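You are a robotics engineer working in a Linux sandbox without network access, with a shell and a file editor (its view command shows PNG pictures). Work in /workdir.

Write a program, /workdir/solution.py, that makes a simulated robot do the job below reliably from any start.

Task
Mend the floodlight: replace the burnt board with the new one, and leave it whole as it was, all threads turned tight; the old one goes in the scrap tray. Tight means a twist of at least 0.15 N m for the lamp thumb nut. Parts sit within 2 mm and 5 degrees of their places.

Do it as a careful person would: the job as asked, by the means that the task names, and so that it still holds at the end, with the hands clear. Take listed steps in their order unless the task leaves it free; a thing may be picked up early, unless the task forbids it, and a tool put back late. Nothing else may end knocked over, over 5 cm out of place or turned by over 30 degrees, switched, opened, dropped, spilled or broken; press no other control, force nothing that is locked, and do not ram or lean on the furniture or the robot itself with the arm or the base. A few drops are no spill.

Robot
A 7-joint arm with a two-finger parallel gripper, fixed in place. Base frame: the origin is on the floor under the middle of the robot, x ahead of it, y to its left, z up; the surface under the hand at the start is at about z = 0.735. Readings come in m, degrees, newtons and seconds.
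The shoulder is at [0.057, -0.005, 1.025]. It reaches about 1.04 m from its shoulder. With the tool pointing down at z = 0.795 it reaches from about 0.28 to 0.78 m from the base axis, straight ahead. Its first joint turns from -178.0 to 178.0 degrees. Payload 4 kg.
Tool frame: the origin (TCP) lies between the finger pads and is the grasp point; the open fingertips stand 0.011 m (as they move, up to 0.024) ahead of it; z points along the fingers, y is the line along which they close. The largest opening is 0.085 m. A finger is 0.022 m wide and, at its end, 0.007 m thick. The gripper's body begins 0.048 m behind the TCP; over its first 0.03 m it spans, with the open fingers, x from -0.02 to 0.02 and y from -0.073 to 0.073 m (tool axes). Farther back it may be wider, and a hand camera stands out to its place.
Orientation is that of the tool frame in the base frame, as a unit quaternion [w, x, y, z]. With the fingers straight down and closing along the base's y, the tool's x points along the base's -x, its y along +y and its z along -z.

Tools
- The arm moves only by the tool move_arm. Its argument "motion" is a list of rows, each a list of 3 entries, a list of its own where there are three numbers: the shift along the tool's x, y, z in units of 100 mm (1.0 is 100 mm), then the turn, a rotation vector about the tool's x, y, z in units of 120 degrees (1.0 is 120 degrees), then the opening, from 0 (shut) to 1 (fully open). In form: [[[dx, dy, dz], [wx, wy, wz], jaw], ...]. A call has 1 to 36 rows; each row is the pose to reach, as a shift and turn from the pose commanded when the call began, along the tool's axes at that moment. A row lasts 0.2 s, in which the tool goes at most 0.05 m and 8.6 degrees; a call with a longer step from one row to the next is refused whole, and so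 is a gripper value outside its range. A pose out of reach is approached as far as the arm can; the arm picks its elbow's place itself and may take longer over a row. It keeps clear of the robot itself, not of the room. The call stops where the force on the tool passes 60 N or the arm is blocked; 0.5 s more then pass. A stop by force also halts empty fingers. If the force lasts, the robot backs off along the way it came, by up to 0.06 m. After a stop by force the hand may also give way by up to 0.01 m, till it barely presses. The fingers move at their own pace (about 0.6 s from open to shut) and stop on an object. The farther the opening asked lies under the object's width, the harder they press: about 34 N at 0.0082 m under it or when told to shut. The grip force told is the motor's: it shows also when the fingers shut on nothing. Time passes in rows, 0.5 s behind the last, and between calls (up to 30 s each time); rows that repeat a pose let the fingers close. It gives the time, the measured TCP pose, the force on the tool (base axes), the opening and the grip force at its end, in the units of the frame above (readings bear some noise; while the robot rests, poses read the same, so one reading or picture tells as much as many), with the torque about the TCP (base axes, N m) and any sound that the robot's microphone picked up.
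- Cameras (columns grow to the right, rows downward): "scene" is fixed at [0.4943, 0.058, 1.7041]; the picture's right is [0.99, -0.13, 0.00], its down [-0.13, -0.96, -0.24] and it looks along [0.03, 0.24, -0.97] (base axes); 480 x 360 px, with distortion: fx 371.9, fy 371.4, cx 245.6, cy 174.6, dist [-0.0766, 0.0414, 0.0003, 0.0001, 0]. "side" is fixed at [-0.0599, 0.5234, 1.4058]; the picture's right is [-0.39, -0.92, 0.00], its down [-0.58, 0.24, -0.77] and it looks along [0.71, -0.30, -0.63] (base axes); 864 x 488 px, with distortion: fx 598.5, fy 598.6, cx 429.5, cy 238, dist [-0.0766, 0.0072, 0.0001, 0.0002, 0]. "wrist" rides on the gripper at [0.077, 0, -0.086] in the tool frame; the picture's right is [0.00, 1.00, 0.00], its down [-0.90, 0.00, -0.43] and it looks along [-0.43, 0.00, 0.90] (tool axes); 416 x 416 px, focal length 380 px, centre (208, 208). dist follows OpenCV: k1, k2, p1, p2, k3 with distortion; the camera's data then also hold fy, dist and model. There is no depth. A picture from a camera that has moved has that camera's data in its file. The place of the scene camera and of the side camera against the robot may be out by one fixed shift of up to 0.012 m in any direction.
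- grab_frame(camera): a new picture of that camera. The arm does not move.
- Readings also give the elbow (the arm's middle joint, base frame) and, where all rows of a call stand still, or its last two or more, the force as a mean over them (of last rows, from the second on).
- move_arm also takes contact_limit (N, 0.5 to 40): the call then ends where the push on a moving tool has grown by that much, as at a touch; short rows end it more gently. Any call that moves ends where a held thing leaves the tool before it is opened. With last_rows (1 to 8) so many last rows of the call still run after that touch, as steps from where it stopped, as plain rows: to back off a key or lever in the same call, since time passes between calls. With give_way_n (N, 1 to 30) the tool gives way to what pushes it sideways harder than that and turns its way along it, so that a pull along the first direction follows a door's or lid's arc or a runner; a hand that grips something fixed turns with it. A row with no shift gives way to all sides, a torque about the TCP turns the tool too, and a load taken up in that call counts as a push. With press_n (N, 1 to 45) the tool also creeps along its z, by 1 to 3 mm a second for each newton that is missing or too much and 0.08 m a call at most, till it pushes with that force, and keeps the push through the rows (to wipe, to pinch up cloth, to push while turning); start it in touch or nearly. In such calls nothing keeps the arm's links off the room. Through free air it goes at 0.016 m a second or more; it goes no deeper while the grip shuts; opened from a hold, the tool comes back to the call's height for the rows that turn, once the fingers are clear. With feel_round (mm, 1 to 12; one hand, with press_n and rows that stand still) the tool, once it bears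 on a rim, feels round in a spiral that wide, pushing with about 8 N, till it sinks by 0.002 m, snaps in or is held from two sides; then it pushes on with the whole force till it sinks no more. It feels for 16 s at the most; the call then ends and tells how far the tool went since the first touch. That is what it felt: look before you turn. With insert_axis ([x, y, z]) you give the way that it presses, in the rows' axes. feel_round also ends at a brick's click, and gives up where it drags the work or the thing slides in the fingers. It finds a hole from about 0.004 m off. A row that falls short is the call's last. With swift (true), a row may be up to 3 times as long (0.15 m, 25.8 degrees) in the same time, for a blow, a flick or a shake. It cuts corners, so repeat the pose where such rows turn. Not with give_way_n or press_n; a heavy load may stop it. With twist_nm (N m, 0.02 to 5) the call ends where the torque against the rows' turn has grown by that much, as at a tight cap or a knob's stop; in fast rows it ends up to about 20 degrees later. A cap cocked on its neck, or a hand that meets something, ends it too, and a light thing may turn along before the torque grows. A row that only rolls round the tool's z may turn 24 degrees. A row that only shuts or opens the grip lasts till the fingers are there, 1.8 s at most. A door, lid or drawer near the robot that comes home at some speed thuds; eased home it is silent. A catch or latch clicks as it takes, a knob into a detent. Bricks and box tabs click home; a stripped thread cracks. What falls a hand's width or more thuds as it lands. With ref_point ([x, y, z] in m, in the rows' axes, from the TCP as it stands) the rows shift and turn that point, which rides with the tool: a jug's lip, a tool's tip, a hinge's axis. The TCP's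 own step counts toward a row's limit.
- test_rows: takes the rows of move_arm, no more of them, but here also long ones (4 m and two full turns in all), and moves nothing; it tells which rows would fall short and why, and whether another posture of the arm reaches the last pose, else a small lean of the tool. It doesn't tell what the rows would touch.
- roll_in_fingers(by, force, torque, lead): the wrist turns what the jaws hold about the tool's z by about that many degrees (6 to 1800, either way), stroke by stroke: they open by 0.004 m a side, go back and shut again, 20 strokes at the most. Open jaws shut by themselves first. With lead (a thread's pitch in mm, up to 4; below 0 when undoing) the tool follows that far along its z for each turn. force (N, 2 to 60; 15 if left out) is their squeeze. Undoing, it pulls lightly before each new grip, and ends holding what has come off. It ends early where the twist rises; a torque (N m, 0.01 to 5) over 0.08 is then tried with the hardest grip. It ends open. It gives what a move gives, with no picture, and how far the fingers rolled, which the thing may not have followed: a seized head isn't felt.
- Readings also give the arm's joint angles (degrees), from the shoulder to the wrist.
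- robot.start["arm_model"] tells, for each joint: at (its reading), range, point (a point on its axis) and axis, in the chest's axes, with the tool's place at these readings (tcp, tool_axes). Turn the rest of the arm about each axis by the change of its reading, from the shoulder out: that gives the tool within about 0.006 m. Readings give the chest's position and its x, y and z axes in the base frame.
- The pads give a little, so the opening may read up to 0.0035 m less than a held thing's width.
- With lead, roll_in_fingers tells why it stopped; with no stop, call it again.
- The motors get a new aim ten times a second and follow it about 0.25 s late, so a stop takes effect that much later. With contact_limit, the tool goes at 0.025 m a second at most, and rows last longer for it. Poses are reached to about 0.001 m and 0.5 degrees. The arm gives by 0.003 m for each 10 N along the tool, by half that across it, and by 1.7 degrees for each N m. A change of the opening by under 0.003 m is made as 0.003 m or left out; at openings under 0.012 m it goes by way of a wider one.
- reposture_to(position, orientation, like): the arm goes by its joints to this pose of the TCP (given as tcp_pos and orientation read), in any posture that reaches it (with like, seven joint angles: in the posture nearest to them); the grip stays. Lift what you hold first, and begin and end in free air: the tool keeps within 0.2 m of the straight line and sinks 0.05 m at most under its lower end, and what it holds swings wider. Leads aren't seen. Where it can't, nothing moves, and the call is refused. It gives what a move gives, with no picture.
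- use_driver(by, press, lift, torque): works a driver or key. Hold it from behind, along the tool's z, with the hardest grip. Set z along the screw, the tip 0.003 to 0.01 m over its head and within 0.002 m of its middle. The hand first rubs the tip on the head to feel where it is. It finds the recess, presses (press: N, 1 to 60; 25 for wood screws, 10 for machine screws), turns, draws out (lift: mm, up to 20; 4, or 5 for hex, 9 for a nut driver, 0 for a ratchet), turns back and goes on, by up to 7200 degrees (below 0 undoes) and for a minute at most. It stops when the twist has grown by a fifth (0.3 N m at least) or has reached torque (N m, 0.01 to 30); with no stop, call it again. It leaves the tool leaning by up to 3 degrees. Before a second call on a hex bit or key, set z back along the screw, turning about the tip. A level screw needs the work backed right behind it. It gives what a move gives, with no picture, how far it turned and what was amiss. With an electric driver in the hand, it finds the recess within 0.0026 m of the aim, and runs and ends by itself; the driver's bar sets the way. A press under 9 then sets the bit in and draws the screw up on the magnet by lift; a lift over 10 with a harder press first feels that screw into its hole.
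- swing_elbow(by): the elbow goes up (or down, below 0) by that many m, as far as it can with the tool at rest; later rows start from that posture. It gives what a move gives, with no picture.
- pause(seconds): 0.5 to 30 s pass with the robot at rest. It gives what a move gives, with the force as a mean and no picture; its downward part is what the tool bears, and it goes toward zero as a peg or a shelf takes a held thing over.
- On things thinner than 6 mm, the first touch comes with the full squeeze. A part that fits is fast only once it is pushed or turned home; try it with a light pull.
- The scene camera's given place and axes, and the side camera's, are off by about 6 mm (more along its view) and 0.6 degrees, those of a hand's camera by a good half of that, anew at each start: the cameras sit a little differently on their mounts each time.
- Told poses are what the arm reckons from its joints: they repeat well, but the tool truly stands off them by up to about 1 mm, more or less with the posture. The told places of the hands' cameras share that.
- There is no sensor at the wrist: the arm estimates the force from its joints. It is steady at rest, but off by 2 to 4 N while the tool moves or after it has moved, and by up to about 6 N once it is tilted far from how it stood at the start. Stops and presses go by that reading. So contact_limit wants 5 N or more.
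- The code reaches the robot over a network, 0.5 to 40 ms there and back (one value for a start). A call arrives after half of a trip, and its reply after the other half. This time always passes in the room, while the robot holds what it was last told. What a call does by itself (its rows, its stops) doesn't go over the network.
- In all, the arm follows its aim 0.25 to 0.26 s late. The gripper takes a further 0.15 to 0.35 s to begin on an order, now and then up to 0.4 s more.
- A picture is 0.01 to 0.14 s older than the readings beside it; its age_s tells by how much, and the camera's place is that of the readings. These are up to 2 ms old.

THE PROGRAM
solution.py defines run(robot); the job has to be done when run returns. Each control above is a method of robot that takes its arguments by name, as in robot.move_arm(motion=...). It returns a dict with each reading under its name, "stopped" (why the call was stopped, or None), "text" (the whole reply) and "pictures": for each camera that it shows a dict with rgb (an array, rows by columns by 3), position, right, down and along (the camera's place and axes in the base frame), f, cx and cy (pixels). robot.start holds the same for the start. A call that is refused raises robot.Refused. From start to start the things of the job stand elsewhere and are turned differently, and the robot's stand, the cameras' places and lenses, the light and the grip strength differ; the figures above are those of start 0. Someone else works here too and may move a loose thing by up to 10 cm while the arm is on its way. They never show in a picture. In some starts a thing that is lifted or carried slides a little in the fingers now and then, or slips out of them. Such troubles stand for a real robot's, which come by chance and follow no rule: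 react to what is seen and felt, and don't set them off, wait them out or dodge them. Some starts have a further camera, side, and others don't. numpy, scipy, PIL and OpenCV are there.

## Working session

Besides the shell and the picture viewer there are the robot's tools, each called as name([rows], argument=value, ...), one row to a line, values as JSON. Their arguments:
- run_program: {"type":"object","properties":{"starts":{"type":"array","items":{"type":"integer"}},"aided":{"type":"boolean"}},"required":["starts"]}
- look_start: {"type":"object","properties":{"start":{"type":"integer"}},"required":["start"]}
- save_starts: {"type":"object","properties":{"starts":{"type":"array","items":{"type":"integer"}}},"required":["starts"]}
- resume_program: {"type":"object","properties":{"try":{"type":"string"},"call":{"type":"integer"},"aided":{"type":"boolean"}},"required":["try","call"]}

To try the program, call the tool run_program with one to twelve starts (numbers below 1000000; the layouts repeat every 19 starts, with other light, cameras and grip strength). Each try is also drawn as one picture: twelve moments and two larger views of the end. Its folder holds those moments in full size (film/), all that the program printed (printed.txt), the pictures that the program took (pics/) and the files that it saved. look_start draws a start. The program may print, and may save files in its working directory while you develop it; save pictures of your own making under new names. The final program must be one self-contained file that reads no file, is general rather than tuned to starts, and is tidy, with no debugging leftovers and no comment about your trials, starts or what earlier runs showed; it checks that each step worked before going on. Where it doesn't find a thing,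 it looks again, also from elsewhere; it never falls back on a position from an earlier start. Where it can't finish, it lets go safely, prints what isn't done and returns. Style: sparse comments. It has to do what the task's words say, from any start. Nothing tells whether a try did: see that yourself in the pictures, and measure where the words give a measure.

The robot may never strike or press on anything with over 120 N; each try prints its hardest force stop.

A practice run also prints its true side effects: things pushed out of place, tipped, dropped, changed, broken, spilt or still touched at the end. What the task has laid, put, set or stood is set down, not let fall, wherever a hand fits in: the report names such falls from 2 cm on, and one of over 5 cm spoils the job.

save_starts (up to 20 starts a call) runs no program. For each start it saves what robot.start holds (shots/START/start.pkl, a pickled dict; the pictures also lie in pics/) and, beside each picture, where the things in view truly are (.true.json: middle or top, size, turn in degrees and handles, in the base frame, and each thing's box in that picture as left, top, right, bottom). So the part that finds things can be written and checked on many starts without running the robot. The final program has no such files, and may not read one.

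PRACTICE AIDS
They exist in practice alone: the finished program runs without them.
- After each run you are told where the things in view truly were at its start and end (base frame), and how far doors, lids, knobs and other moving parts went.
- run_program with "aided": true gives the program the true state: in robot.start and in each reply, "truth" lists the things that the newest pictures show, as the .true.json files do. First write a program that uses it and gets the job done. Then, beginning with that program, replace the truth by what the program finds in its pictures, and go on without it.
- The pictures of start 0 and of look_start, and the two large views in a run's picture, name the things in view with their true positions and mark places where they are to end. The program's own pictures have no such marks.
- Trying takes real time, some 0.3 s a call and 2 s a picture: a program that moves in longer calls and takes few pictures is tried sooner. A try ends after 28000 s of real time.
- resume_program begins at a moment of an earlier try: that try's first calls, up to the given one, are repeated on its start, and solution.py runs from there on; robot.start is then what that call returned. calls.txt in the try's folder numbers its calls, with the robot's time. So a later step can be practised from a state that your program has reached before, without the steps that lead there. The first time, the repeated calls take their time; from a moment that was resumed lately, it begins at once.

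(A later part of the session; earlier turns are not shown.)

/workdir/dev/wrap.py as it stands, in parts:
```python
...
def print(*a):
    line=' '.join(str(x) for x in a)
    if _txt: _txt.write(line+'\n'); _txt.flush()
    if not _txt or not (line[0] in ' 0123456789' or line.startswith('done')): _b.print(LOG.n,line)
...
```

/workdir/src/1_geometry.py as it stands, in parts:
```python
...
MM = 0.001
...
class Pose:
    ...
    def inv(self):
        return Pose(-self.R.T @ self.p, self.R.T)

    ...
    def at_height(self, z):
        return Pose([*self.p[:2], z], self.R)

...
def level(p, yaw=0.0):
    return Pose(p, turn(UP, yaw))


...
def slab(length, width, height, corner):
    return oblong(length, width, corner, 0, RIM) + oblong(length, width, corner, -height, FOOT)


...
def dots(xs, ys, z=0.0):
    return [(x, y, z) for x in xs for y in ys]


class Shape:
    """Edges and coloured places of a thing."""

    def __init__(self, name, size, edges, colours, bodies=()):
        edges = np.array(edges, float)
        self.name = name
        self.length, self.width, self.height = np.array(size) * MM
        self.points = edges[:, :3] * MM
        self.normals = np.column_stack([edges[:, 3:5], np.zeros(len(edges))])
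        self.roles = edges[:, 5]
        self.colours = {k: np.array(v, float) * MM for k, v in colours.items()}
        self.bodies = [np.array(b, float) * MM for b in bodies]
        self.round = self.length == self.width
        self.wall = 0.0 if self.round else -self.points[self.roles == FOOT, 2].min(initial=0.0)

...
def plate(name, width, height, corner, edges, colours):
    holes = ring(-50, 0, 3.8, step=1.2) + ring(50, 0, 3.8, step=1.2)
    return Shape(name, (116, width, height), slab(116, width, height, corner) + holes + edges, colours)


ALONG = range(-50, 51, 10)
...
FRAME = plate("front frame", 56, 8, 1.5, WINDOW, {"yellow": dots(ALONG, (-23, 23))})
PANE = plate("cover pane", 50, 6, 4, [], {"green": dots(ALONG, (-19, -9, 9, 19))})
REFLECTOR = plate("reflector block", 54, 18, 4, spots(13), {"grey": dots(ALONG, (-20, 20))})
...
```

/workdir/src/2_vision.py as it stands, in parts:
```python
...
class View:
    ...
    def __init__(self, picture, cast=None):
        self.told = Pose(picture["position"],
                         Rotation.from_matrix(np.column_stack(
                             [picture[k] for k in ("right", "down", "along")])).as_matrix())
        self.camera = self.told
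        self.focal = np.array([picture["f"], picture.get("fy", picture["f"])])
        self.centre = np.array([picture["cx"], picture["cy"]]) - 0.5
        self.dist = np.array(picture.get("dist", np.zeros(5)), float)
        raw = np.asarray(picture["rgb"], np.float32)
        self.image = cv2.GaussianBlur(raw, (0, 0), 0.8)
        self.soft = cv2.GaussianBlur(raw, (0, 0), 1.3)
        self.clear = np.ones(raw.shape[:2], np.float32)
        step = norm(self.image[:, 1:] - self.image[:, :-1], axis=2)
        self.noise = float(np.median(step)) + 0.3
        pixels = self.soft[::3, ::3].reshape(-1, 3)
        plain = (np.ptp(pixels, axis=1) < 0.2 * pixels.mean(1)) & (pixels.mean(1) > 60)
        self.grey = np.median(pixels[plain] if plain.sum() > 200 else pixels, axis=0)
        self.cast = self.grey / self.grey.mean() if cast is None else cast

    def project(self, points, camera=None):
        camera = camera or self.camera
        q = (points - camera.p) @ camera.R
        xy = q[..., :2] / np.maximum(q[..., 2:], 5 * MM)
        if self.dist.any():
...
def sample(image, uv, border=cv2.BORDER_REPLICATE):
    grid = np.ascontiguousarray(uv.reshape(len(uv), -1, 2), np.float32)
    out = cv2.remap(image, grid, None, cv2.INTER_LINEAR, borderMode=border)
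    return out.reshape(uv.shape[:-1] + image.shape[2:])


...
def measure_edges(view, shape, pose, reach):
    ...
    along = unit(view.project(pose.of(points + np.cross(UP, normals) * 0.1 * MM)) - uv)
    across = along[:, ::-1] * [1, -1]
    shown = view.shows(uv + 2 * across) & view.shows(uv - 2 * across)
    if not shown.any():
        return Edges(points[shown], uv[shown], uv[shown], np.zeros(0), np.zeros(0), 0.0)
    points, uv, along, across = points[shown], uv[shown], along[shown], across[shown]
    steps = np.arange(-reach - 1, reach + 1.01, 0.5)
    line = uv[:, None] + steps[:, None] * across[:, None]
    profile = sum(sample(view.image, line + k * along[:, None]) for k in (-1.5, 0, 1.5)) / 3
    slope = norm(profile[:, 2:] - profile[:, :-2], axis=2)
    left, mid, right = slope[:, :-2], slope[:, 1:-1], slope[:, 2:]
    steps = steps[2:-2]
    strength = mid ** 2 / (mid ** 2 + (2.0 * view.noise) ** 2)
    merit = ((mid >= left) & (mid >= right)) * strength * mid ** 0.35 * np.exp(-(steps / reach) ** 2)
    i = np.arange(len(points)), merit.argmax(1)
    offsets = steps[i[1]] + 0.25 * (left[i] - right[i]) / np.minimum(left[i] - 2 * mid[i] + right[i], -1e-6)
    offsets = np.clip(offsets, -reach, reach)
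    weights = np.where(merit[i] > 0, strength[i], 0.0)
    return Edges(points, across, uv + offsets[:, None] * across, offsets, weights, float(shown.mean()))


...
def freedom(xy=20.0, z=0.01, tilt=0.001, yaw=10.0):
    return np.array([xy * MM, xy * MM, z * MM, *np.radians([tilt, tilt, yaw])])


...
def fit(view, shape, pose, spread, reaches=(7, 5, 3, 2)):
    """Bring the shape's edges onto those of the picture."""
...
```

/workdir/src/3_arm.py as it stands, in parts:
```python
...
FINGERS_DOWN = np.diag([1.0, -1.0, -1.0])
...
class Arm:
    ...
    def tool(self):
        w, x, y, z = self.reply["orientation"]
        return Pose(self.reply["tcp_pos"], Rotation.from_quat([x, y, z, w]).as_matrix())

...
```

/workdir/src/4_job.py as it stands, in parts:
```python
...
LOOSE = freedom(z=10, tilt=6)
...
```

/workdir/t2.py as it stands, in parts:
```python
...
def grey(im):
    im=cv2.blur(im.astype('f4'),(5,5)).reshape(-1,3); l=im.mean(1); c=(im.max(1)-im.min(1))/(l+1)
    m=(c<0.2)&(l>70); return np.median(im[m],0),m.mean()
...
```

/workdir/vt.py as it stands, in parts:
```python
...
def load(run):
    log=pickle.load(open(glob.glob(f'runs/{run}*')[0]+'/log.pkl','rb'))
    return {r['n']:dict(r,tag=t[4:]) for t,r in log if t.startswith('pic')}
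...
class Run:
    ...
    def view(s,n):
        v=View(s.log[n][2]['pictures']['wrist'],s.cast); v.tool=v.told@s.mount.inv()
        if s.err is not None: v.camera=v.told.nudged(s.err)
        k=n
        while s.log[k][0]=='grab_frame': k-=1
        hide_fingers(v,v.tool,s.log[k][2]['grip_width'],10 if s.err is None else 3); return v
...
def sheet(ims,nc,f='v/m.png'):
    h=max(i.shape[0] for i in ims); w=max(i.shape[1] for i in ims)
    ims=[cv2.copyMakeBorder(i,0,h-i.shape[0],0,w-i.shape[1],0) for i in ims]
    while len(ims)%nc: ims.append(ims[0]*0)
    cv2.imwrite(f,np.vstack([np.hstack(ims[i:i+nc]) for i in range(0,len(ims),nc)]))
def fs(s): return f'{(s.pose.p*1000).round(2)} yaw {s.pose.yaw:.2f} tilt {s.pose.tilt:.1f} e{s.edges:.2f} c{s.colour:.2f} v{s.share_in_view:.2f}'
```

```bash
cd /workdir && cat >> vt.py <<'E'
import re
class Try(Run):
    """a logged try with its calibration taken from log.txt"""
    def __init__(s,name):
        super().__init__(name); s.dir=glob.glob(f'runs/{name}*')[0]; s.txt=open(s.dir+'/log.txt').read()
        c=[l for l in s.txt.split('\n') if 'calibrate' in l][-1]; x=[float(t) for t in re.findall(r'-?\d+\.?\d*',c)]
        s.err=np.array([*np.array(x[:3])*MM,*np.radians(x[3:6])]); s.lamp=level(np.array(x[6:9])*MM,x[9])
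    def fits(s,n):
        out=[]; on=False
        for l in s.txt.split('\n'):
            m=re.match(r'(\d+) ',l)
            if m: on=int(m[1])==n
            elif on and ('fit' in l or 'detect' in l):
                m=re.match(r' *(?:fit|detect) (\D+?) (?:[\d.]+s )?\[(.*?)\] y(\S+)',l)
                if m: out.append((SH[m[1]],level(np.array(m[2].split(),float)*MM,float(m[3]))))
        return out
SH={v.name:v for v in list(globals().values()) if isinstance(v,Shape)}
E
sed -i 's/glob.glob(f.runs\/{name}\*.)\[0\]/sorted(glob.glob(f"runs\/{name}*"))[0]/' vt.py
grep -n "" runs/009_start0/log.txt | sed -n '/^[0-9]*:222 /,/^[0-9]*:258 /p' | cut -d: -f2- | sed 's/ j [-0-9 ]*//' | grep -v "travel>go" | cut -c1-150
cat > t14.py <<'E'
from vt import *
ims=[]
for name in ('009_start0','009_start7'):
    T=Try(name)
    ns=[n for n in T.pics if any(sh is PANE for sh,_ in T.fits(n))]
    print(ns)
    for n in [ns[i] for i in (1,2,6,7,8)]:
        v=T.view(n); im=np.clip(v.image*1.3,0,255).astype('u1')[:,:,::-1].copy(); cv2.putText(im,f'{name} {n}',(3,14),0,0.5,(0,255,255),1); ims.append(im)
sheet(ims,5)
E
python3 t14.py
```

```text
224 PIC pick_up
      fit cover pane [361.4 383.  753.4] y136.2 t0.2 e0.92 c0.91 v1.00
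      fit cover pane [361.4 383.  753.3] y136.2 t0.0 e0.92 c0.91 v1.00
225 pick_up>go t504.4 [361.4 383.6 792.5] F [0.3, 1.4, 0.5] w58.2/0
226 pick_up>feel_to t506.6 [361.8 382.8 770.1] F [-0.4, 1.4, 1.5] w58.2/0
227 PIC pick_up
      fit cover pane [361.2 383.  753.3] y136.2 t0.2 e0.90 c0.91 v1.00
228 pick_up>grip t508.3 [361.9 383.1 770.2] F [-0.8, 1.3, 1.1] w49.9/34
229 pick_up>lift>go t510.0 [361.9 383.1 870.6] F [-0.1, 1.2, -0.7] w49.9/34
231 PIC stack>_check_hold>check_hold
      fit cover pane [542.6 258.1 851.2] y134.1 t2.0 e0.77 c0.95 v0.85
      HOLD [-0.27  0.84 18.64] [-0.2 -1.6  0.5]
      fit floodlight's foot [541.4 258.  815.3] y134.7 t0.0 e1.00 c0.00 v1.00
232 stack>go t513.5 [541.7 257.5 853.2] F [-0.4, 1.1, 0.5] w49.9/34
233 stack>feel_to t516.4 [541.4 257.5 840.8] F [-0.4, 1.3, 1.6] w49.9/34
234 PIC stack>_check_hold>check_hold
      fit cover pane [541.8 258.1 822.2] y134.3 t0.3 e0.80 c1.00 v0.84
      HOLD [-0.28  0.75 18.66] [ 0.1 -1.6  0.7]
235 stack>feel_to t519.0 [541.8 257.2 824.8] F [-1.6, 0.7, 6.1] w49.9/34
236 stack>release>grip t520.5 [541.7 257.1 824.7] F [-0.5, 1.1, 2.4] w58.2/0
237 stack>release>go t521.6 [541.3 257.9 870.4] F [0.2, 0.3, -0.5] w57.9/0
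238 PIC 
      fit cover pane [541.6 259.6 812.4] y135.1 t3.3 e0.89 c1.00 v1.00
      detect cover pane 0.8s [535.2 247.4 739.5] y135.3 t2.2 e0.51 c0.98 v1.00 | [538.3 249.  756.9] y134.2 t4.7 e0.50 c0.93 v1.00
      detect cover pane 0.5s [540.2 261.  813. ] y134.9 t1.7 e0.84 c1.00 v1.00 | [529.5 271.7 813.4] y134.9 t1.9 e0.65 c0.91 v1.00
240 PIC pick_up
      fit cover pane [541.8 259.4 810.7] y135.1 t2.3 e0.83 c1.00 v1.00
      fit cover pane [543.2 258.5 807.3] y135.1 t0.0 e0.57 c1.00 v1.00
242 PIC pick_up
      fit cover pane [541.7 259.4 810.1] y135.0 t1.7 e0.80 c1.00 v1.00
      fit cover pane [543.2 258.3 807.3] y134.9 t0.0 e0.67 c1.00 v1.00
243 pick_up>go t525.9 [541.3 258.5 841.6] F [0.6, 0.3, 0.4] w58.2/0
244 pick_up>feel_to t527.9 [541.2 258.7 824.4] F [0.4, 1.1, 1.2] w58.2/0
245 PIC pick_up
      fit cover pane [543.2 258.2 807.5] y134.7 t0.6 e0.75 c1.00 v1.00
246 pick_up>grip t529.6 [541.2 258.6 824.5] F [0.5, 1.0, 1.3] w49.9/34
247 pick_up>lift>feel_to t532.2 [541.4 258.3 870.6] F [0.2, 0.7, -1.9] w49.9/34
249 PIC stack>_check_hold>check_hold
      fit cover pane [542.2 259.6 851.4] y134.3 t2.1 e0.75 c0.93 v0.84
      HOLD [-1.16  0.84 18.75] [ 0.2 -1.7  0.4]
      fit floodlight's foot [541.3 258.3 815.3] y134.7 t0.0 e1.00 c0.00 v1.00
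250 stack>go t534.0 [540.9 257.9 853.1] F [-0.6, 0.7, -0.4] w49.9/34
251 stack>feel_to t537.0 [540.8 258.3 841. ] F [-1.1, 0.9, 0.6] w49.9/33
252 PIC stack>_check_hold>check_hold
      fit cover pane [542.  258.5 822.2] y134.5 t0.4 e0.80 c1.00 v0.85
      HOLD [-1.17  0.74 18.65] [ 0.5 -1.6  0.6]
253 stack>feel_to t539.5 [540.9 258.5 825.2] F [-1.9, 0.9, 4.9] w49.9/34
254 stack>release>grip t541.4 [541.1 258.2 825.1] F [-0.6, 0.6, 1.4] w58.2/0
255 stack>release>go t542.5 [540.3 258.3 870.5] F [0.7, 1.0, -1.1] w57.9/0
256 PIC 
      fit cover pane [541.7 259.2 812.1] y135.2 t3.9 e0.86 c1.00 v1.00
      detect cover pane 0.8s [555.2 262.5 741.4] y135.3 t4.3 e0.50 c0.98 v1.00 | [538.9 248.5 758.2] y134.5 t3.6 e0.49 c0.95 v1.00
      detect cover pane 0.5s [539.8 260.8 813.1] y134.9 t2.2 e0.81 c1.00 v1.00 | [529.1 271.5 813.7] y134.7 t1.4 e0.62 c0.91 v1.00
      fit cover pane [543.1 257.9 807.3] y135.6 t0.0 e0.43 c1.00 v1.00
done: put on the cover pane
[103, 106, 110, 116, 224, 227, 231, 234, 238, 240, 242, 245, 249, 252, 256]
[97, 100, 104, 110, 215, 218, 222, 225, 229]
```

View /workdir/v/m.png

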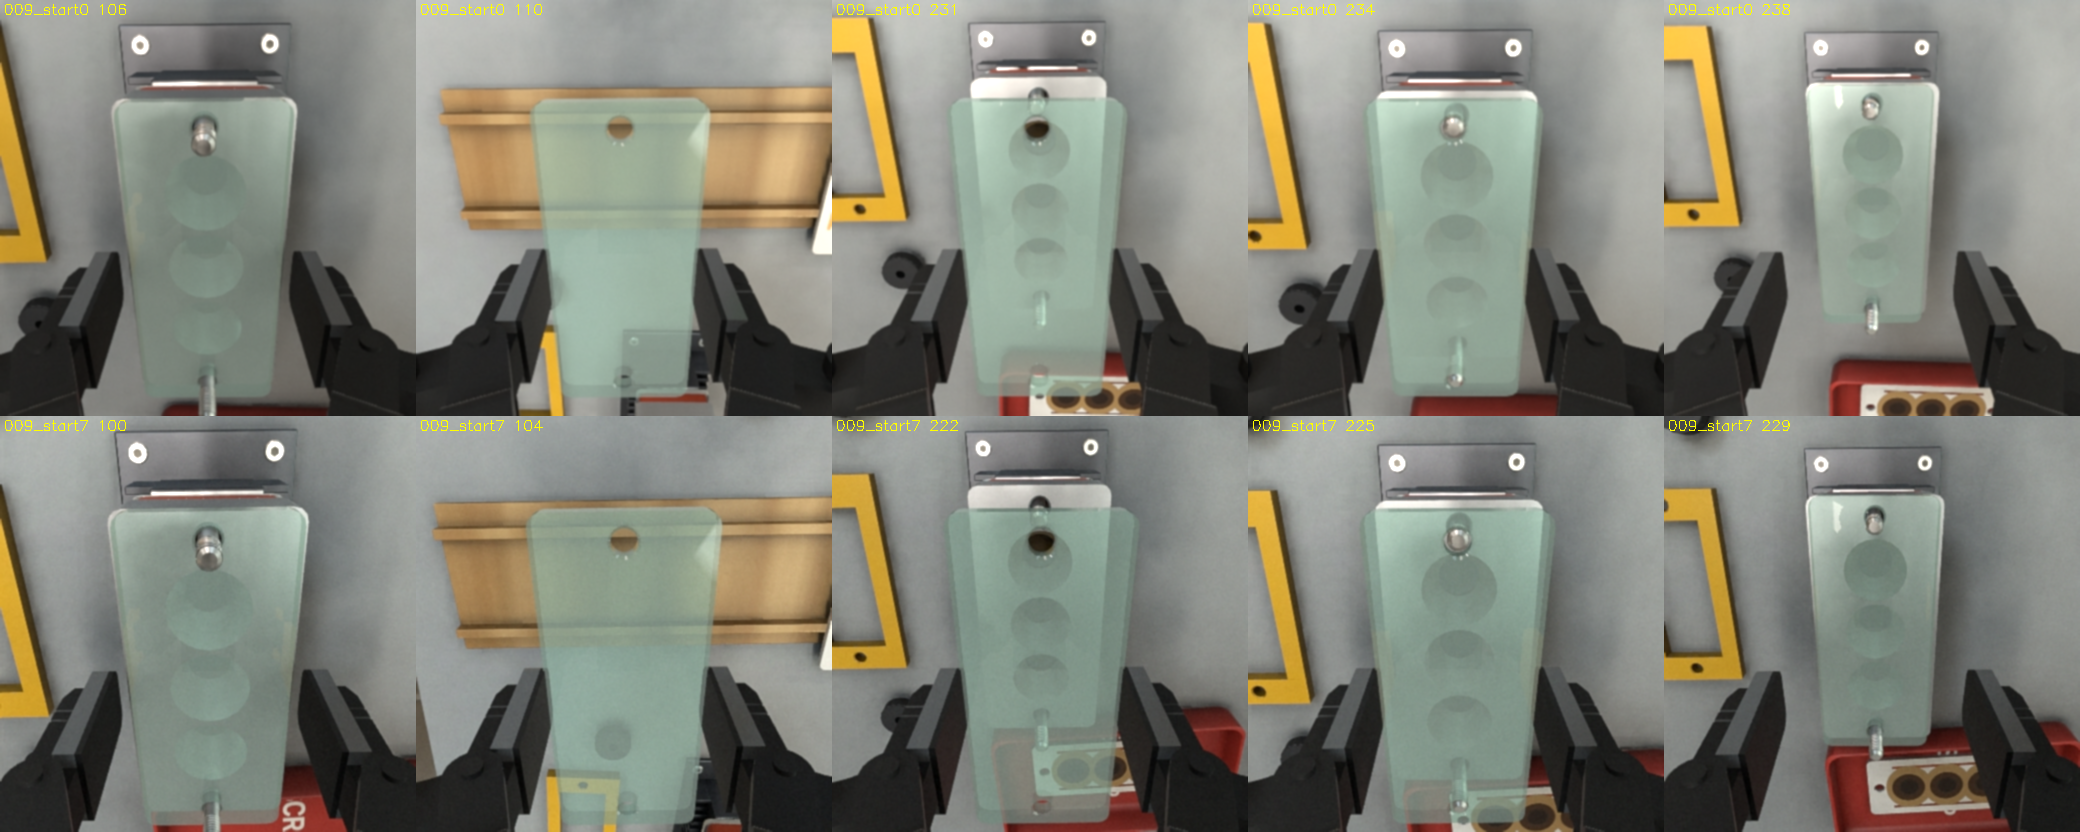

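```bash
cd /workdir && cat > t15.py <<'E'
from vt import *
ims=[]
for name,ns in (('009_start0',(106,110,231,234,238)),('009_start7',(100,104,222,225,229))):
    T=Try(name)
    for n in ns:
        v=T.view(n); c=np.log(v.image/v.cast+8); g=c[...,1]-0.75*c[...,0]-0.25*c[...,2]
        ims.append(cv2.cvtColor(np.clip(100+g*700,0,255).astype('u1'),cv2.COLOR_GRAY2BGR))
        print(v.noise, np.median(np.abs(g[:,1:]-g[:,:-1])), g[200,200], g[60,380])
sheet(ims,5)
E
python3 t15.py
```

```text
0.9454225778579712 0.0015383661 0.09878361 0.002350092
0.8814757347106934 0.0012726784 0.09102714 0.0008870363
0.9925753355026246 0.0013298988 0.09026623 0.005139351
0.9884523034095765 0.0013517737 0.10017419 -0.0016477108
1.0168948650360108 0.0013566017 0.082793474 0.0007690191
1.3020077228546143 0.002528429 0.09828067 0.00078082085
1.219928252696991 0.0022842884 0.09216237 -0.0036536455
1.2915670156478882 0.0026103854 0.089810014 -0.0018104315
1.3205726623535157 0.0024487972 0.101325154 0.0060801506
1.3358296632766724 0.0027320385 0.071383715 0.0070283413
```

View /workdir/v/m.png

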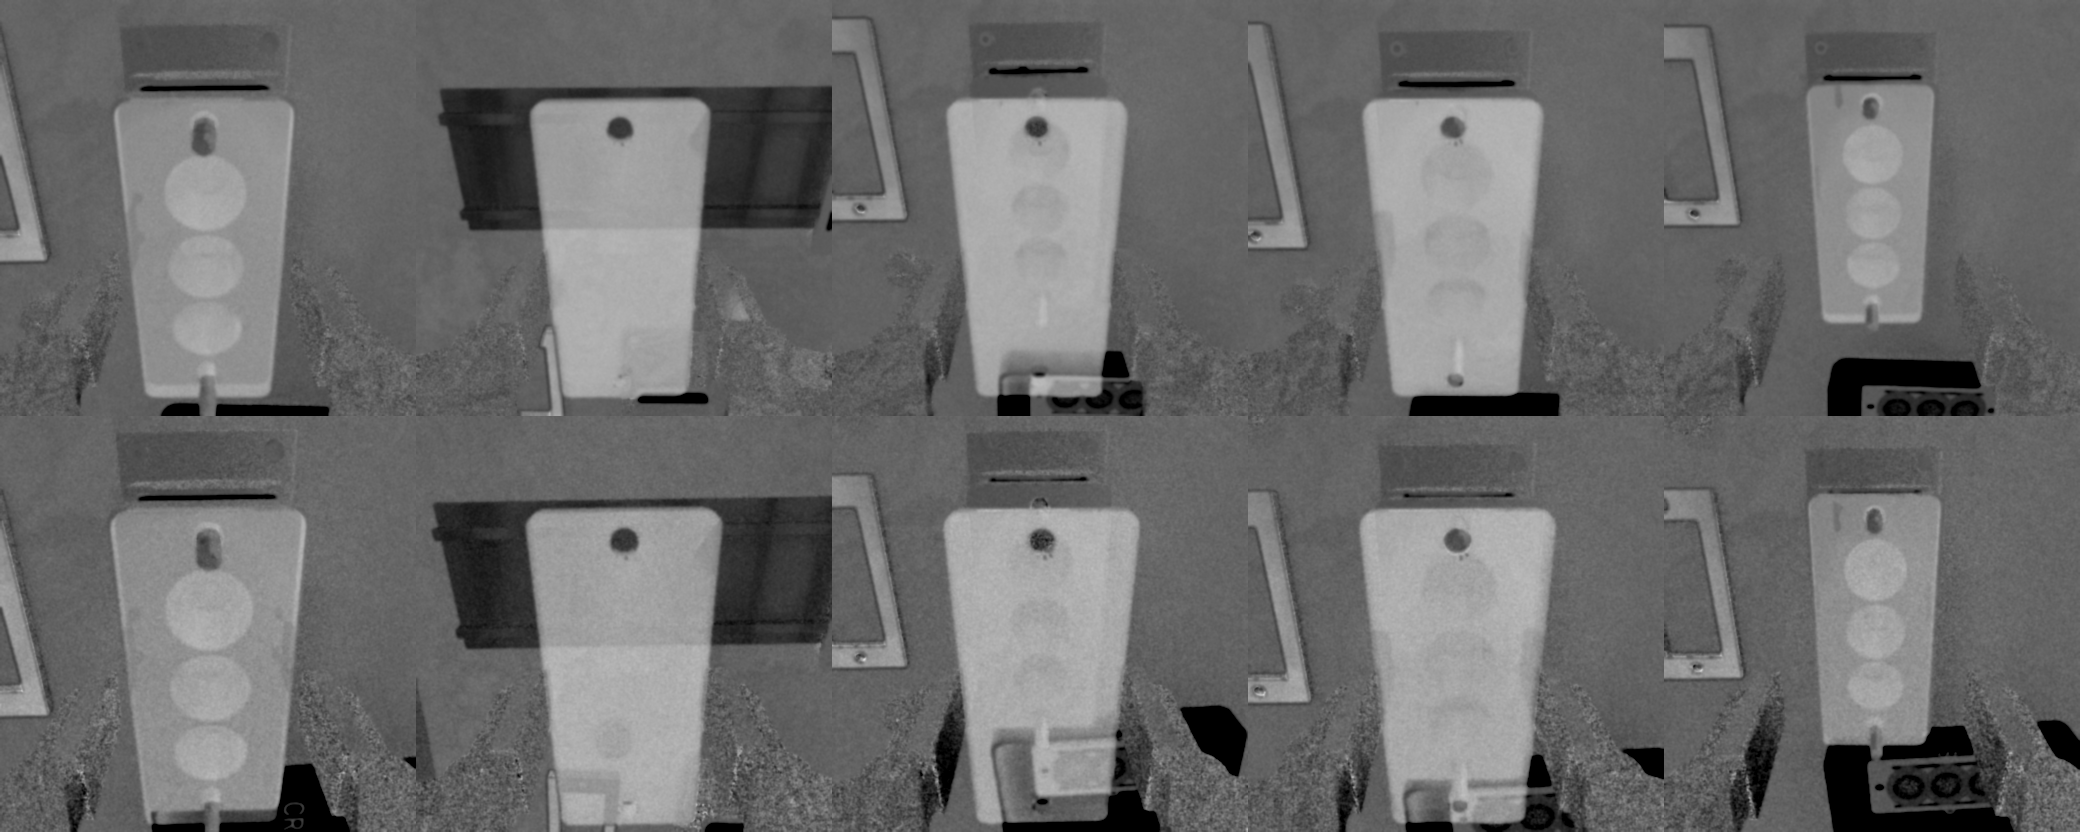

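```bash
cd /workdir && python3 - <<'E'
s=open('src/1_geometry.py').read()
s=s.replace("def __init__(self, name, size, edges, colours, bodies=()):","def __init__(self, name, size, edges, colours, bodies=(), glass=False):")
s=s.replace("        self.wall = 0.0 if self.round else -self","        self.glass = glass\n        self.wall = 0.0 if self.round or glass else -self")
s=s.replace('''PANE = plate("cover pane", 50, 6, 4, [], {"green": dots(ALONG, (-19, -9, 9, 19))})''','''PANE = Shape("cover pane", (116, 50, 6), slab(116, 50, 6, 4), {"green": dots(ALONG, (-19, -9, 9, 19))}, glass=True)''')
open('src/1_geometry.py','w').write(s)
s=open('src/2_vision.py').read()
s=s.replace('''        step = norm(self.image[:, 1:] - self.image[:, :-1], axis=2)
        self.noise = float(np.median(step)) + 0.3
''','')
s=s.replace('''        self.cast = self.grey / self.grey.mean() if cast is None else cast
''','''        self.cast = self.grey / self.grey.mean() if cast is None else cast
        # What lies under the pane shows through it, but hardly changes its greenness.
        self.green = np.float32(self.image / self.cast @ np.tile([[-1.5], [2.0], [-0.5]], 3) / np.sqrt(3))
        self.noise, self.green_noise = (float(np.median(norm(np.diff(image, axis=1), axis=2))) + 0.3
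                                        for image in (self.image, self.green))
''')
s=s.replace('''    profile = sum(sample(view.image, line + k''','''    image, noise = (view.green, view.green_noise) if shape.glass else (view.image, view.noise)
    profile = sum(sample(image, line + k''')
s=s.replace("(2.0 * view.noise) ** 2","(2.0 * noise) ** 2")
open('src/2_vision.py','w').write(s)
E
cat > t16.py <<'E'
from vt import *
SLIDE=np.array([8*MM,0.03*MM,3*MM,*np.radians([0.05,8,0.05])])
for name in ('009_start0','009_start7','009_start4','009_start17','009_start2','009_start5'):
    T=Try(name); print(name,T.lamp.p)
    for n in T.pics:
        f=[p for sh,p in T.fits(n) if sh is PANE]
        if not f: continue
        v=T.view(n); w=T.log[n][3]
        if 'check_hold' in w:
            st=v.tool@Pose([0,0,.0163],FINGERS_DOWN)
            o=[]
            for sp in (LOOSE,SLIDE):
                s=fit(v,PANE,st,sp,(10,6,4,2)); h=v.tool.inv()@s.pose
                o.append(f'{(h.p*1000).round(2)} {Rotation.from_matrix(h.R@FINGERS_DOWN).as_rotvec(degrees=True).round(1)} e{s.edges:.2f}')
            print('  ',n,'HOLD',*o)
        else:
            st=f[-1].at_height(.807 if f[0].p[2]>.8 else .753)
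            s=fit(v,PANE,st,LOOSE); s2=fit(v,PANE,st,freedom()); print('  ',n,fs(s),'|',(s2.pose.p*1000).round(1),round(s2.edges,2))
E
python3 t16.py | head -64
```

```text
009_start0 [0.5413 0.2582 0.8153]
   103 [541.33 258.19 807.55] yaw 134.67 tilt 0.2 e0.94 c1.00 v1.00 | [541.5 258.  807. ] 0.91
   106 [541.44 258.45 807.48] yaw 134.67 tilt 0.0 e0.94 c1.00 v1.00 | [541.6 258.3 807. ] 0.95
   110 HOLD [ 0.03  0.33 16.38] [-0.4 -0.1 -0.1] e0.99 [-0.12  0.01 17.14] [-0.  -0.7 -0. ] e0.76
   116 [361.42 382.56 752.81] yaw 136.24 tilt 0.4 e1.00 c0.82 v1.00 | [361.4 382.6 753. ] 1.0
   224 [361.87 382.57 753.19] yaw 136.22 tilt 0.4 e1.00 c0.91 v1.00 | [361.8 382.6 753. ] 1.0
   227 [361.34 382.9  753.38] yaw 136.19 tilt 0.3 e0.93 c0.91 v1.00 | [361.4 382.8 753. ] 0.93
   231 HOLD [ 0.08  0.23 16.55] [-0.5  0.2  0.4] e0.99 [-0.13  0.   17.7 ] [-0.  -0.8  0. ] e0.87
   234 HOLD [ 0.08  0.24 16.47] [-0.5 -0.   0.4] e1.00 [-0.16  0.   17.71] [-0.  -1.1  0. ] e0.84
   238 [539.38 260.44 808.9 ] yaw 134.74 tilt 2.5 e0.93 c1.00 v1.00 | [539.5 260.3 807. ] 0.79
   240 [541.73 257.86 807.82] yaw 134.77 tilt 0.5 e0.98 c1.00 v1.00 | [541.9 257.8 807. ] 0.98
   242 [541.79 257.78 807.65] yaw 134.74 tilt 0.4 e0.95 c1.00 v1.00 | [541.9 257.6 807. ] 0.95
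   245 [541.61 257.78 807.56] yaw 134.68 tilt 0.3 e0.97 c1.00 v1.00 | [541.7 257.6 807. ] 0.97
   249 HOLD [-0.78  0.26 16.64] [-0.2  0.1  0.2] e0.97 [-0.97  0.01 17.51] [-0.  -0.6  0. ] e0.82
   252 HOLD [-0.8   0.26 16.61] [-0.1 -0.1  0.3] e1.00 [-1.01  0.01 17.59] [-0.  -0.9 -0. ] e0.86
   256 [540.67 259.19 807.96] yaw 134.65 tilt 0.8 e0.97 c1.00 v1.00 | [540.7 259.1 807. ] 0.8
009_start7 [0.4702 0.4    0.8145]
   97 [470.12 400.07 806.96] yaw 134.71 tilt 0.1 e0.90 c1.00 v1.00 | [470.1 400.1 807. ] 0.9
   100 [470.43 400.01 806.91] yaw 134.70 tilt 0.2 e0.94 c0.93 v1.00 | [470.4 400.  807. ] 0.96
   104 HOLD [-0.24  0.64 16.2 ] [-0.2 -0.2 -0.2] e0.99 [-0.44  0.   17.25] [-0. -1. -0.] e0.61
   110 [247.84 488.   752.25] yaw 139.29 tilt 0.4 e1.00 c0.86 v1.00 | [247.7 488.1 753. ] 1.0
   215 [248.49 487.96 752.59] yaw 139.26 tilt 0.5 e0.99 c0.91 v1.00 | [248.3 488.1 753. ] 0.82
   218 [247.88 488.39 752.95] yaw 139.24 tilt 0.3 e0.93 c0.91 v1.00 | [247.8 488.4 753. ] 0.93
   222 HOLD [-0.34  0.63 16.46] [0.2 0.2 0.3] e0.99 [ 0.08  0.   14.5 ] [-0.   1.7 -0. ] e0.67
   225 HOLD [-0.36  0.6  16.42] [-0.2  0.2  0.3] e0.98 [ 0.05  0.   14.55] [-0.   1.7 -0. ] e0.67
   229 [469.05 400.98 807.16] yaw 134.25 tilt 0.9 e0.96 c1.00 v1.00 | [469.1 400.9 807. ] 0.84
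009_start4 [0.4699 0.3998 0.815 ]
   117 [470.11 399.9  807.09] yaw 135.28 tilt 0.3 e0.95 c1.00 v1.00 | [470.2 399.9 807. ] 0.95
   120 [469.64 399.93 807.21] yaw 135.24 tilt 0.5 e0.90 c1.00 v1.00 | [469.8 399.9 807. ] 0.88
   124 HOLD [-0.09  0.48 16.04] [-0.1  0.1  0.1] e0.99 [-0.06  0.01 15.87] [-0.   0.2 -0. ] e0.54
   130 [348.5  508.65 752.54] yaw 125.69 tilt 0.5 e1.00 c0.89 v1.00 | [348.4 508.7 753. ] 1.0
   238 [348.71 509.06 753.03] yaw 125.69 tilt 0.3 e0.99 c1.00 v1.00 | [348.7 509.1 753. ] 1.0
   241 [348.25 509.21 753.27] yaw 125.69 tilt 0.1 e0.97 c1.00 v0.99 | [348.3 509.1 753. ] 0.96
   245 HOLD [-0.12  0.42 16.23] [-0.4 -0.1  0.2] e1.00 [-0.42  0.   17.71] [-0.  -1.3 -0. ] e0.76
   248 HOLD [-0.1   0.47 16.16] [-0.4 -0.   0.2] e1.00 [-0.43  0.01 17.72] [-0.  -1.3 -0. ] e0.81
   252 [468.83 400.99 807.4 ] yaw 136.00 tilt 1.0 e0.94 c1.00 v1.00 | [468.9 400.9 807. ] 0.8
009_start17 [0.5415 0.4702 0.8149]
   97 [541.42 470.63 807.01] yaw 135.32 tilt 0.4 e0.97 c1.00 v1.00 | [541.4 470.6 807. ] 0.98
   100 [541.28 470.66 807.07] yaw 135.27 tilt 0.2 e0.97 c1.00 v1.00 | [541.4 470.6 807. ] 0.96
   104 HOLD [ 0.85  0.37 16.92] [-0.4 -0.1 -0.1] e1.00 [ 0.71  0.01 17.66] [-0.  -0.7 -0. ] e0.70
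   110 [380.45 521.48 752.16] yaw 144.70 tilt 0.3 e1.00 c0.95 v1.00 | [380.3 521.6 753. ] 1.0
   214 [380.81 521.6  752.71] yaw 144.67 tilt 0.4 e0.99 c1.00 v1.00 | [380.6 521.7 753. ] 0.97
   217 [380.06 521.81 752.96] yaw 144.68 tilt 0.2 e0.99 c1.00 v1.00 | [380.  521.8 753. ] 0.99
   221 HOLD [-0.12  0.4  16.76] [ 0.3 -0.1 -0.3] e0.99 [-0.18  0.01 16.97] [-0.  -0.3  0. ] e0.73
   224 HOLD [-0.12  0.4  16.72] [ 0.1 -0.2 -0.3] e1.00 [-0.15  0.01 16.93] [-0.  -0.3  0. ] e0.68
   228 [540.5  470.64 807.56] yaw 135.75 tilt 0.6 e0.95 c1.00 v1.00 | [540.6 470.5 807. ] 0.84
009_start2 [0.3987 0.3285 0.8148]
   103 [398.8  328.2  807.11] yaw 134.88 tilt 0.3 e0.95 c1.00 v1.00 | [398.8 328.2 807. ] 0.94
   106 [398.64 328.03 807.1 ] yaw 134.93 tilt 0.1 e0.93 c1.00 v1.00 | [398.7 328.  807. ] 0.93
   110 HOLD [-0.18 -0.23 16.6 ] [-0.4  0.1 -0.1] e1.00 [-0.13 -0.01 16.43] [ 0.   0.3 -0. ] e0.97
   116 [277.74 439.01 752.17] yaw 124.38 tilt 0.5 e1.00 c0.98 v1.00 | [277.6 439.2 753. ] 0.99
   222 [278.19 438.71 752.72] yaw 124.35 tilt 0.5 e0.99 c1.00 v1.00 | [277.9 439.2 753. ] 0.89
   225 [277.61 439.3  753.15] yaw 124.36 tilt 0.2 e0.98 c1.00 v1.00 | [277.6 439.3 753. ] 0.97
   229 HOLD [ 0.59 -0.21 16.46] [-0.3  0.4 -0. ] e0.99 [ 0.63 -0.01 16.34] [ 0.   0.5 -0. ] e0.96
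   232 HOLD [ 0.55 -0.28 16.58] [-0.8  0.3 -0. ] e0.96 [ 0.61 -0.01 16.36] [0.  0.5 0. ] e0.89
   236 [398.51 327.74 807.3 ] yaw 134.89 tilt 0.5 e0.93 c1.00 v1.00 | [398.5 327.8 807. ] 0.93
009_start5 [0.3999 0.3996 0.815 ]
   97 [400.5  399.57 807.3 ] yaw 134.35 tilt 0.1 e0.96 c1.00 v1.00 | [400.6 399.5 807. ] 0.97
   100 [400.36 399.4  807.07] yaw 134.36 tilt 0.3 e0.92 c1.00 v1.00 | [400.3 399.4 807. ] 0.93
   104 HOLD [-0.59 -0.16 16.71] [-0.1  0.2  0.2] e1.00 [-0.6  -0.01 16.73] [0.  0.2 0. ] e0.99
   110 [187.21 490.1  752.33] yaw 114.55 tilt 0.2 e1.00 c0.82 v1.00 | [187.1 490.3 753. ] 1.0
   216 [187.23 489.92 752.74] yaw 114.51 tilt 0.4 e0.99 c0.91 v1.00 | [187.1 490.1 753. ] 0.97
   219 [186.82 490.67 753.22] yaw 114.51 tilt 0.1 e0.98 c0.91 v1.00 | [186.9 490.6 753. ] 0.99
   223 HOLD [-0.83 -0.18 17.39] [-0.6  0.2  0.4] e0.96 [-0.77  0.   17.23] [-0.   0.2  0. ] e0.86
```

```bash
cd /workdir && sed -n '/^252 /,/^272 /p' runs/009_start4/log.txt | sed 's/ j [-0-9 ]*//' | cut -c1-170; python3 - <<'E'
import pickle
L=pickle.load(open('runs/009_start4/log.pkl','rb'))
print(L[260][2]['text']); print(L[260][1])
E
sed -n '/^290 /,/^305 /p' runs/009_start2/log.txt | sed 's/ j [-0-9 ]*//' | cut -c1-150
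```

```text
252 PIC 
      fit cover pane [470.7 400.4 807.5] y135.6 t1.2 e0.86 c1.00 v1.00
      fit cover pane [470.8 400.4 807. ] y135.6 t0.0 e0.84 c1.00 v1.00
done: put on the cover pane
253 pick_up>travel>go t552.3 [387.8 319.6 870.2] F [0.1, -1.0, 2.1] w64.4/0
254 pick_up>travel>go t553.5 [387.8 319.3 790.9] F [0.1, -0.8, 1.4] w64.4/0
255 PIC pick_up
      fit front frame [387.8 320.2 743. ] y135.3 t0.1 e0.95 c1.00 v1.00
      fit front frame [387.8 320.2 743. ] y135.3 t0.0 e0.95 c1.00 v1.00
256 pick_up>go t554.5 [388.1 319.2 790.9] F [-0.2, -0.8, 1.6] w64.4/0
257 pick_up>feel_to t557.3 [388.4 319.9 756.3] F [-1.3, 0.3, 4.4] w64.4/0
258 PIC pick_up
      fit front frame [387.5 320.3 743.1] y135.4 t0.1 e0.96 c1.00 v1.00
259 pick_up>grip t559.0 [388.5 319.7 756.4] F [-1.3, 0.6, 4.4] w55.9/29
260 pick_up>lift>go t560.5 [388.4 320.4 842.2] F [-2.2, 0.8, 0.3] w0.5/0| stopped in row 4: the held thing left the tool; the commanded pose is now the measured one 
the front frame slipped out of the fingers
261 go t561.4 [388.1 320.4 870.2] F [0.0, -1.7, 1.0] w0.0/21
262 PIC 
      fit front frame [387.5 320.2 742.6] y135.2 t0.5 e0.99 c1.00 v0.81
      fit front frame [387.4 320.3 743. ] y135.2 t0.0 e0.99 c1.00 v0.81
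263 pick_up>travel>go t562.6 [387.7 320.3 791. ] F [-0.3, 0.5, 0.9] w64.4/0
264 PIC pick_up
      fit front frame [387.1 320.2 743.2] y135.2 t0.1 e0.93 c1.00 v1.00
      fit front frame [387.2 320.1 743. ] y135.2 t0.0 e0.92 c1.00 v1.00
265 pick_up>go t563.6 [387.4 320.7 791.1] F [-0.4, 0.4, 1.0] w64.4/0
266 pick_up>feel_to t566.4 [386.9 320.1 756.8] F [-0.3, -0.5, 2.3] w64.4/0
267 PIC pick_up
      fit front frame [387.  320.4 743.1] y135.2 t0.1 e0.95 c1.00 v0.99
268 pick_up>grip t568.1 [387.  320.3 756.9] F [0.0, -0.8, 2.6] w55.9/28
269 pick_up>lift>go t569.8 [387.1 320.2 870.2] F [-1.1, -0.7, 0.6] w55.9/29
270 stack>travel>go t571.6 [469.6 399.6 870.1] F [-0.7, -0.2, 1.2] w55.9/28
271 PIC stack>_check_hold>check_hold
      fit front frame [469.9 399.7 856.4] y135.3 t0.3 e0.94 c1.00 v0.91
      HOLD [ 0.15  0.46 13.62] [-0.2  0.  -0.1]
      fit floodlight's foot [470.1 399.9 815. ] y135.2 t0.0 e1.00 c0.00 v1.00
272 stack>go t572.6 [469.8 400.  849.4] F [-1.3, 0.6, -0.8] w55.9/28
time: 560.5
tcp_pos: [0.3884, 0.3204, 0.8422]
orientation: [0.0, 0.377, 0.926, -0.001]
contact_force: [-2.2, 0.8, 0.3]
wrist_torque: [-0.1, -0.38, -0.15]
grip_width: 0.0005
finger_force: 0.1
joint angles: [15.3, 43.6, -46.6, 99.5, 38.1, 54.1, 58.3]
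elbow: [0.338, 0.0689, 1.3331]
joints allow a turn about the tool's z of: [320.0, -140.0]
chest position: [0.0001, -0.0002, 1.0247]
chest axes: [[1.0, 0.0, 0.0], [0.0, 1.0, 0.0], [0.0, 0.0, 1.0]]
stopped in row 4: the held thing left the tool; the commanded pose is now the measured one
{'motion': [[[-6.045062575510407e-09, 9.689093971587681e-10, -0.22720805502567942], [0.0, 0.0, 0.0], 0.0], [[-1.2090125151020814e-08, 1.9378187943175362e-09, -0.45441611005135996], [0.0, 0.0, 0.0], 0.0], [[-1.8135187657142282e-08, 2.9067281914763043e-09, -0.6816241650770394], [0.0, 0.0, 0.0], 0.0], [[-2.418025023265269e-08, 3.875636478412048e-09, -0.9088322201027199], [0.0, 0.0, 0.0], 0.0], [[-3.0225312808163096e-08, 4.844545875570816e-09, -1.1360402751283993], [0.0, 0.0, 0.0], 0.0], [[-3.0225312808163096e-08, 4.844545875570816e-09, -1.1360402751283993], [0.0, 0.0, 0.0], 0.0]]}
290 screw_on>go t639.6 [363.5 363.9 870. ] F [0.3, 0.3, -0.5] w32.8/0
291 PIC 
      fit thumb nut [363.5 363.9 829.2] y134.9 t1.3 e0.97 c1.00 v1.00
      fit thumb nut [363.5 363.8 828.8] y134.9 t0.0 e0.97 c1.00 v1.00
done: screw a thumb nut tight
292 pick_up>travel>go t642.5 [400.2 194.7 869.7] F [-0.8, -0.6, 0.2] w32.8/0
293 pick_up>travel>go t643.6 [399.8 194.  796.1] F [0.3, -0.8, -0.1] w32.8/0
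294 PIC pick_up
      fit thumb nut [400.7 193.  745. ] y134.9 t0.5 e0.01 c0.00 v1.00
      detect thumb nut 0.1s [383.6 251.3 751.3] y0.0 t0.8 e1.00 c1.00 v1.00 | [383.5 251.3 751.6] y-0.0 t0.6 e1.00 c1.00 v1.00
      detect thumb nut 0.0s 
      fit thumb nut [384.3 251.3 748.8] y-4.0 t0.0 e0.90 c1.00 v1.00
295 pick_up>travel>go t644.9 [399.9 194.5 869.8] F [-0.6, -0.8, -0.5] w32.8/0
296 pick_up>travel>go t646.8 [384.2 251.7 870.1] F [-0.9, -1.0, -0.9] w32.8/0
297 pick_up>travel>go t647.9 [384.3 251.3 796. ] F [0.2, 0.4, 0.5] w32.8/0
298 PIC pick_up
      fit thumb nut [381.4 251.3 753.7] y176.0 t0.9 e0.10 c0.67 v1.00
      detect thumb nut 0.1s [380.7 263.7 749.6] y-0.0 t1.8 e1.00 c1.00 v0.92 | [380.9 263.7 749.2] y0.0 t1.6 e0.99 c1.00 v0.92
      detect thumb nut 0.0s 
      fit thumb nut [381.1 263.8 748.8] y-0.0 t0.0 e0.96 c1.00 v0.92
299 pick_up>travel>go t649.1 [384.5 251.6 869.5] F [0.4, -0.2, -0.2] w32.8/0
300 pick_up>travel>go t650.0 [381.3 264.1 869.6] F [-1.4, -2.1, -0.2] w32.8/0
301 pick_up>travel>go t651.1 [381.2 263.8 796.8] F [-0.7, -0.7, 2.8] w33.2/0
302 PIC pick_up
      fit thumb nut [381.  263.6 749. ] y179.9 t1.4 e0.99 c1.00 v1.00
      fit thumb nut [381.  263.7 748.8] y179.9 t0.0 e0.95 c1.00 v1.00
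303 pick_up>go t652.1 [381.1 263.7 796.7] F [-0.9, -0.8, 2.6] w32.8/0
304 pick_up>feel_to t653.0 [381.2 263.9 796.8] F [-1.8, -0.9, 2.3] w32.8/0| stopped in row 2: CONTACT 
305 pick_up>go t653.9 [381.2 263.9 796.7] F [-1.8, -0.9, 2.9] w32.8/0
```

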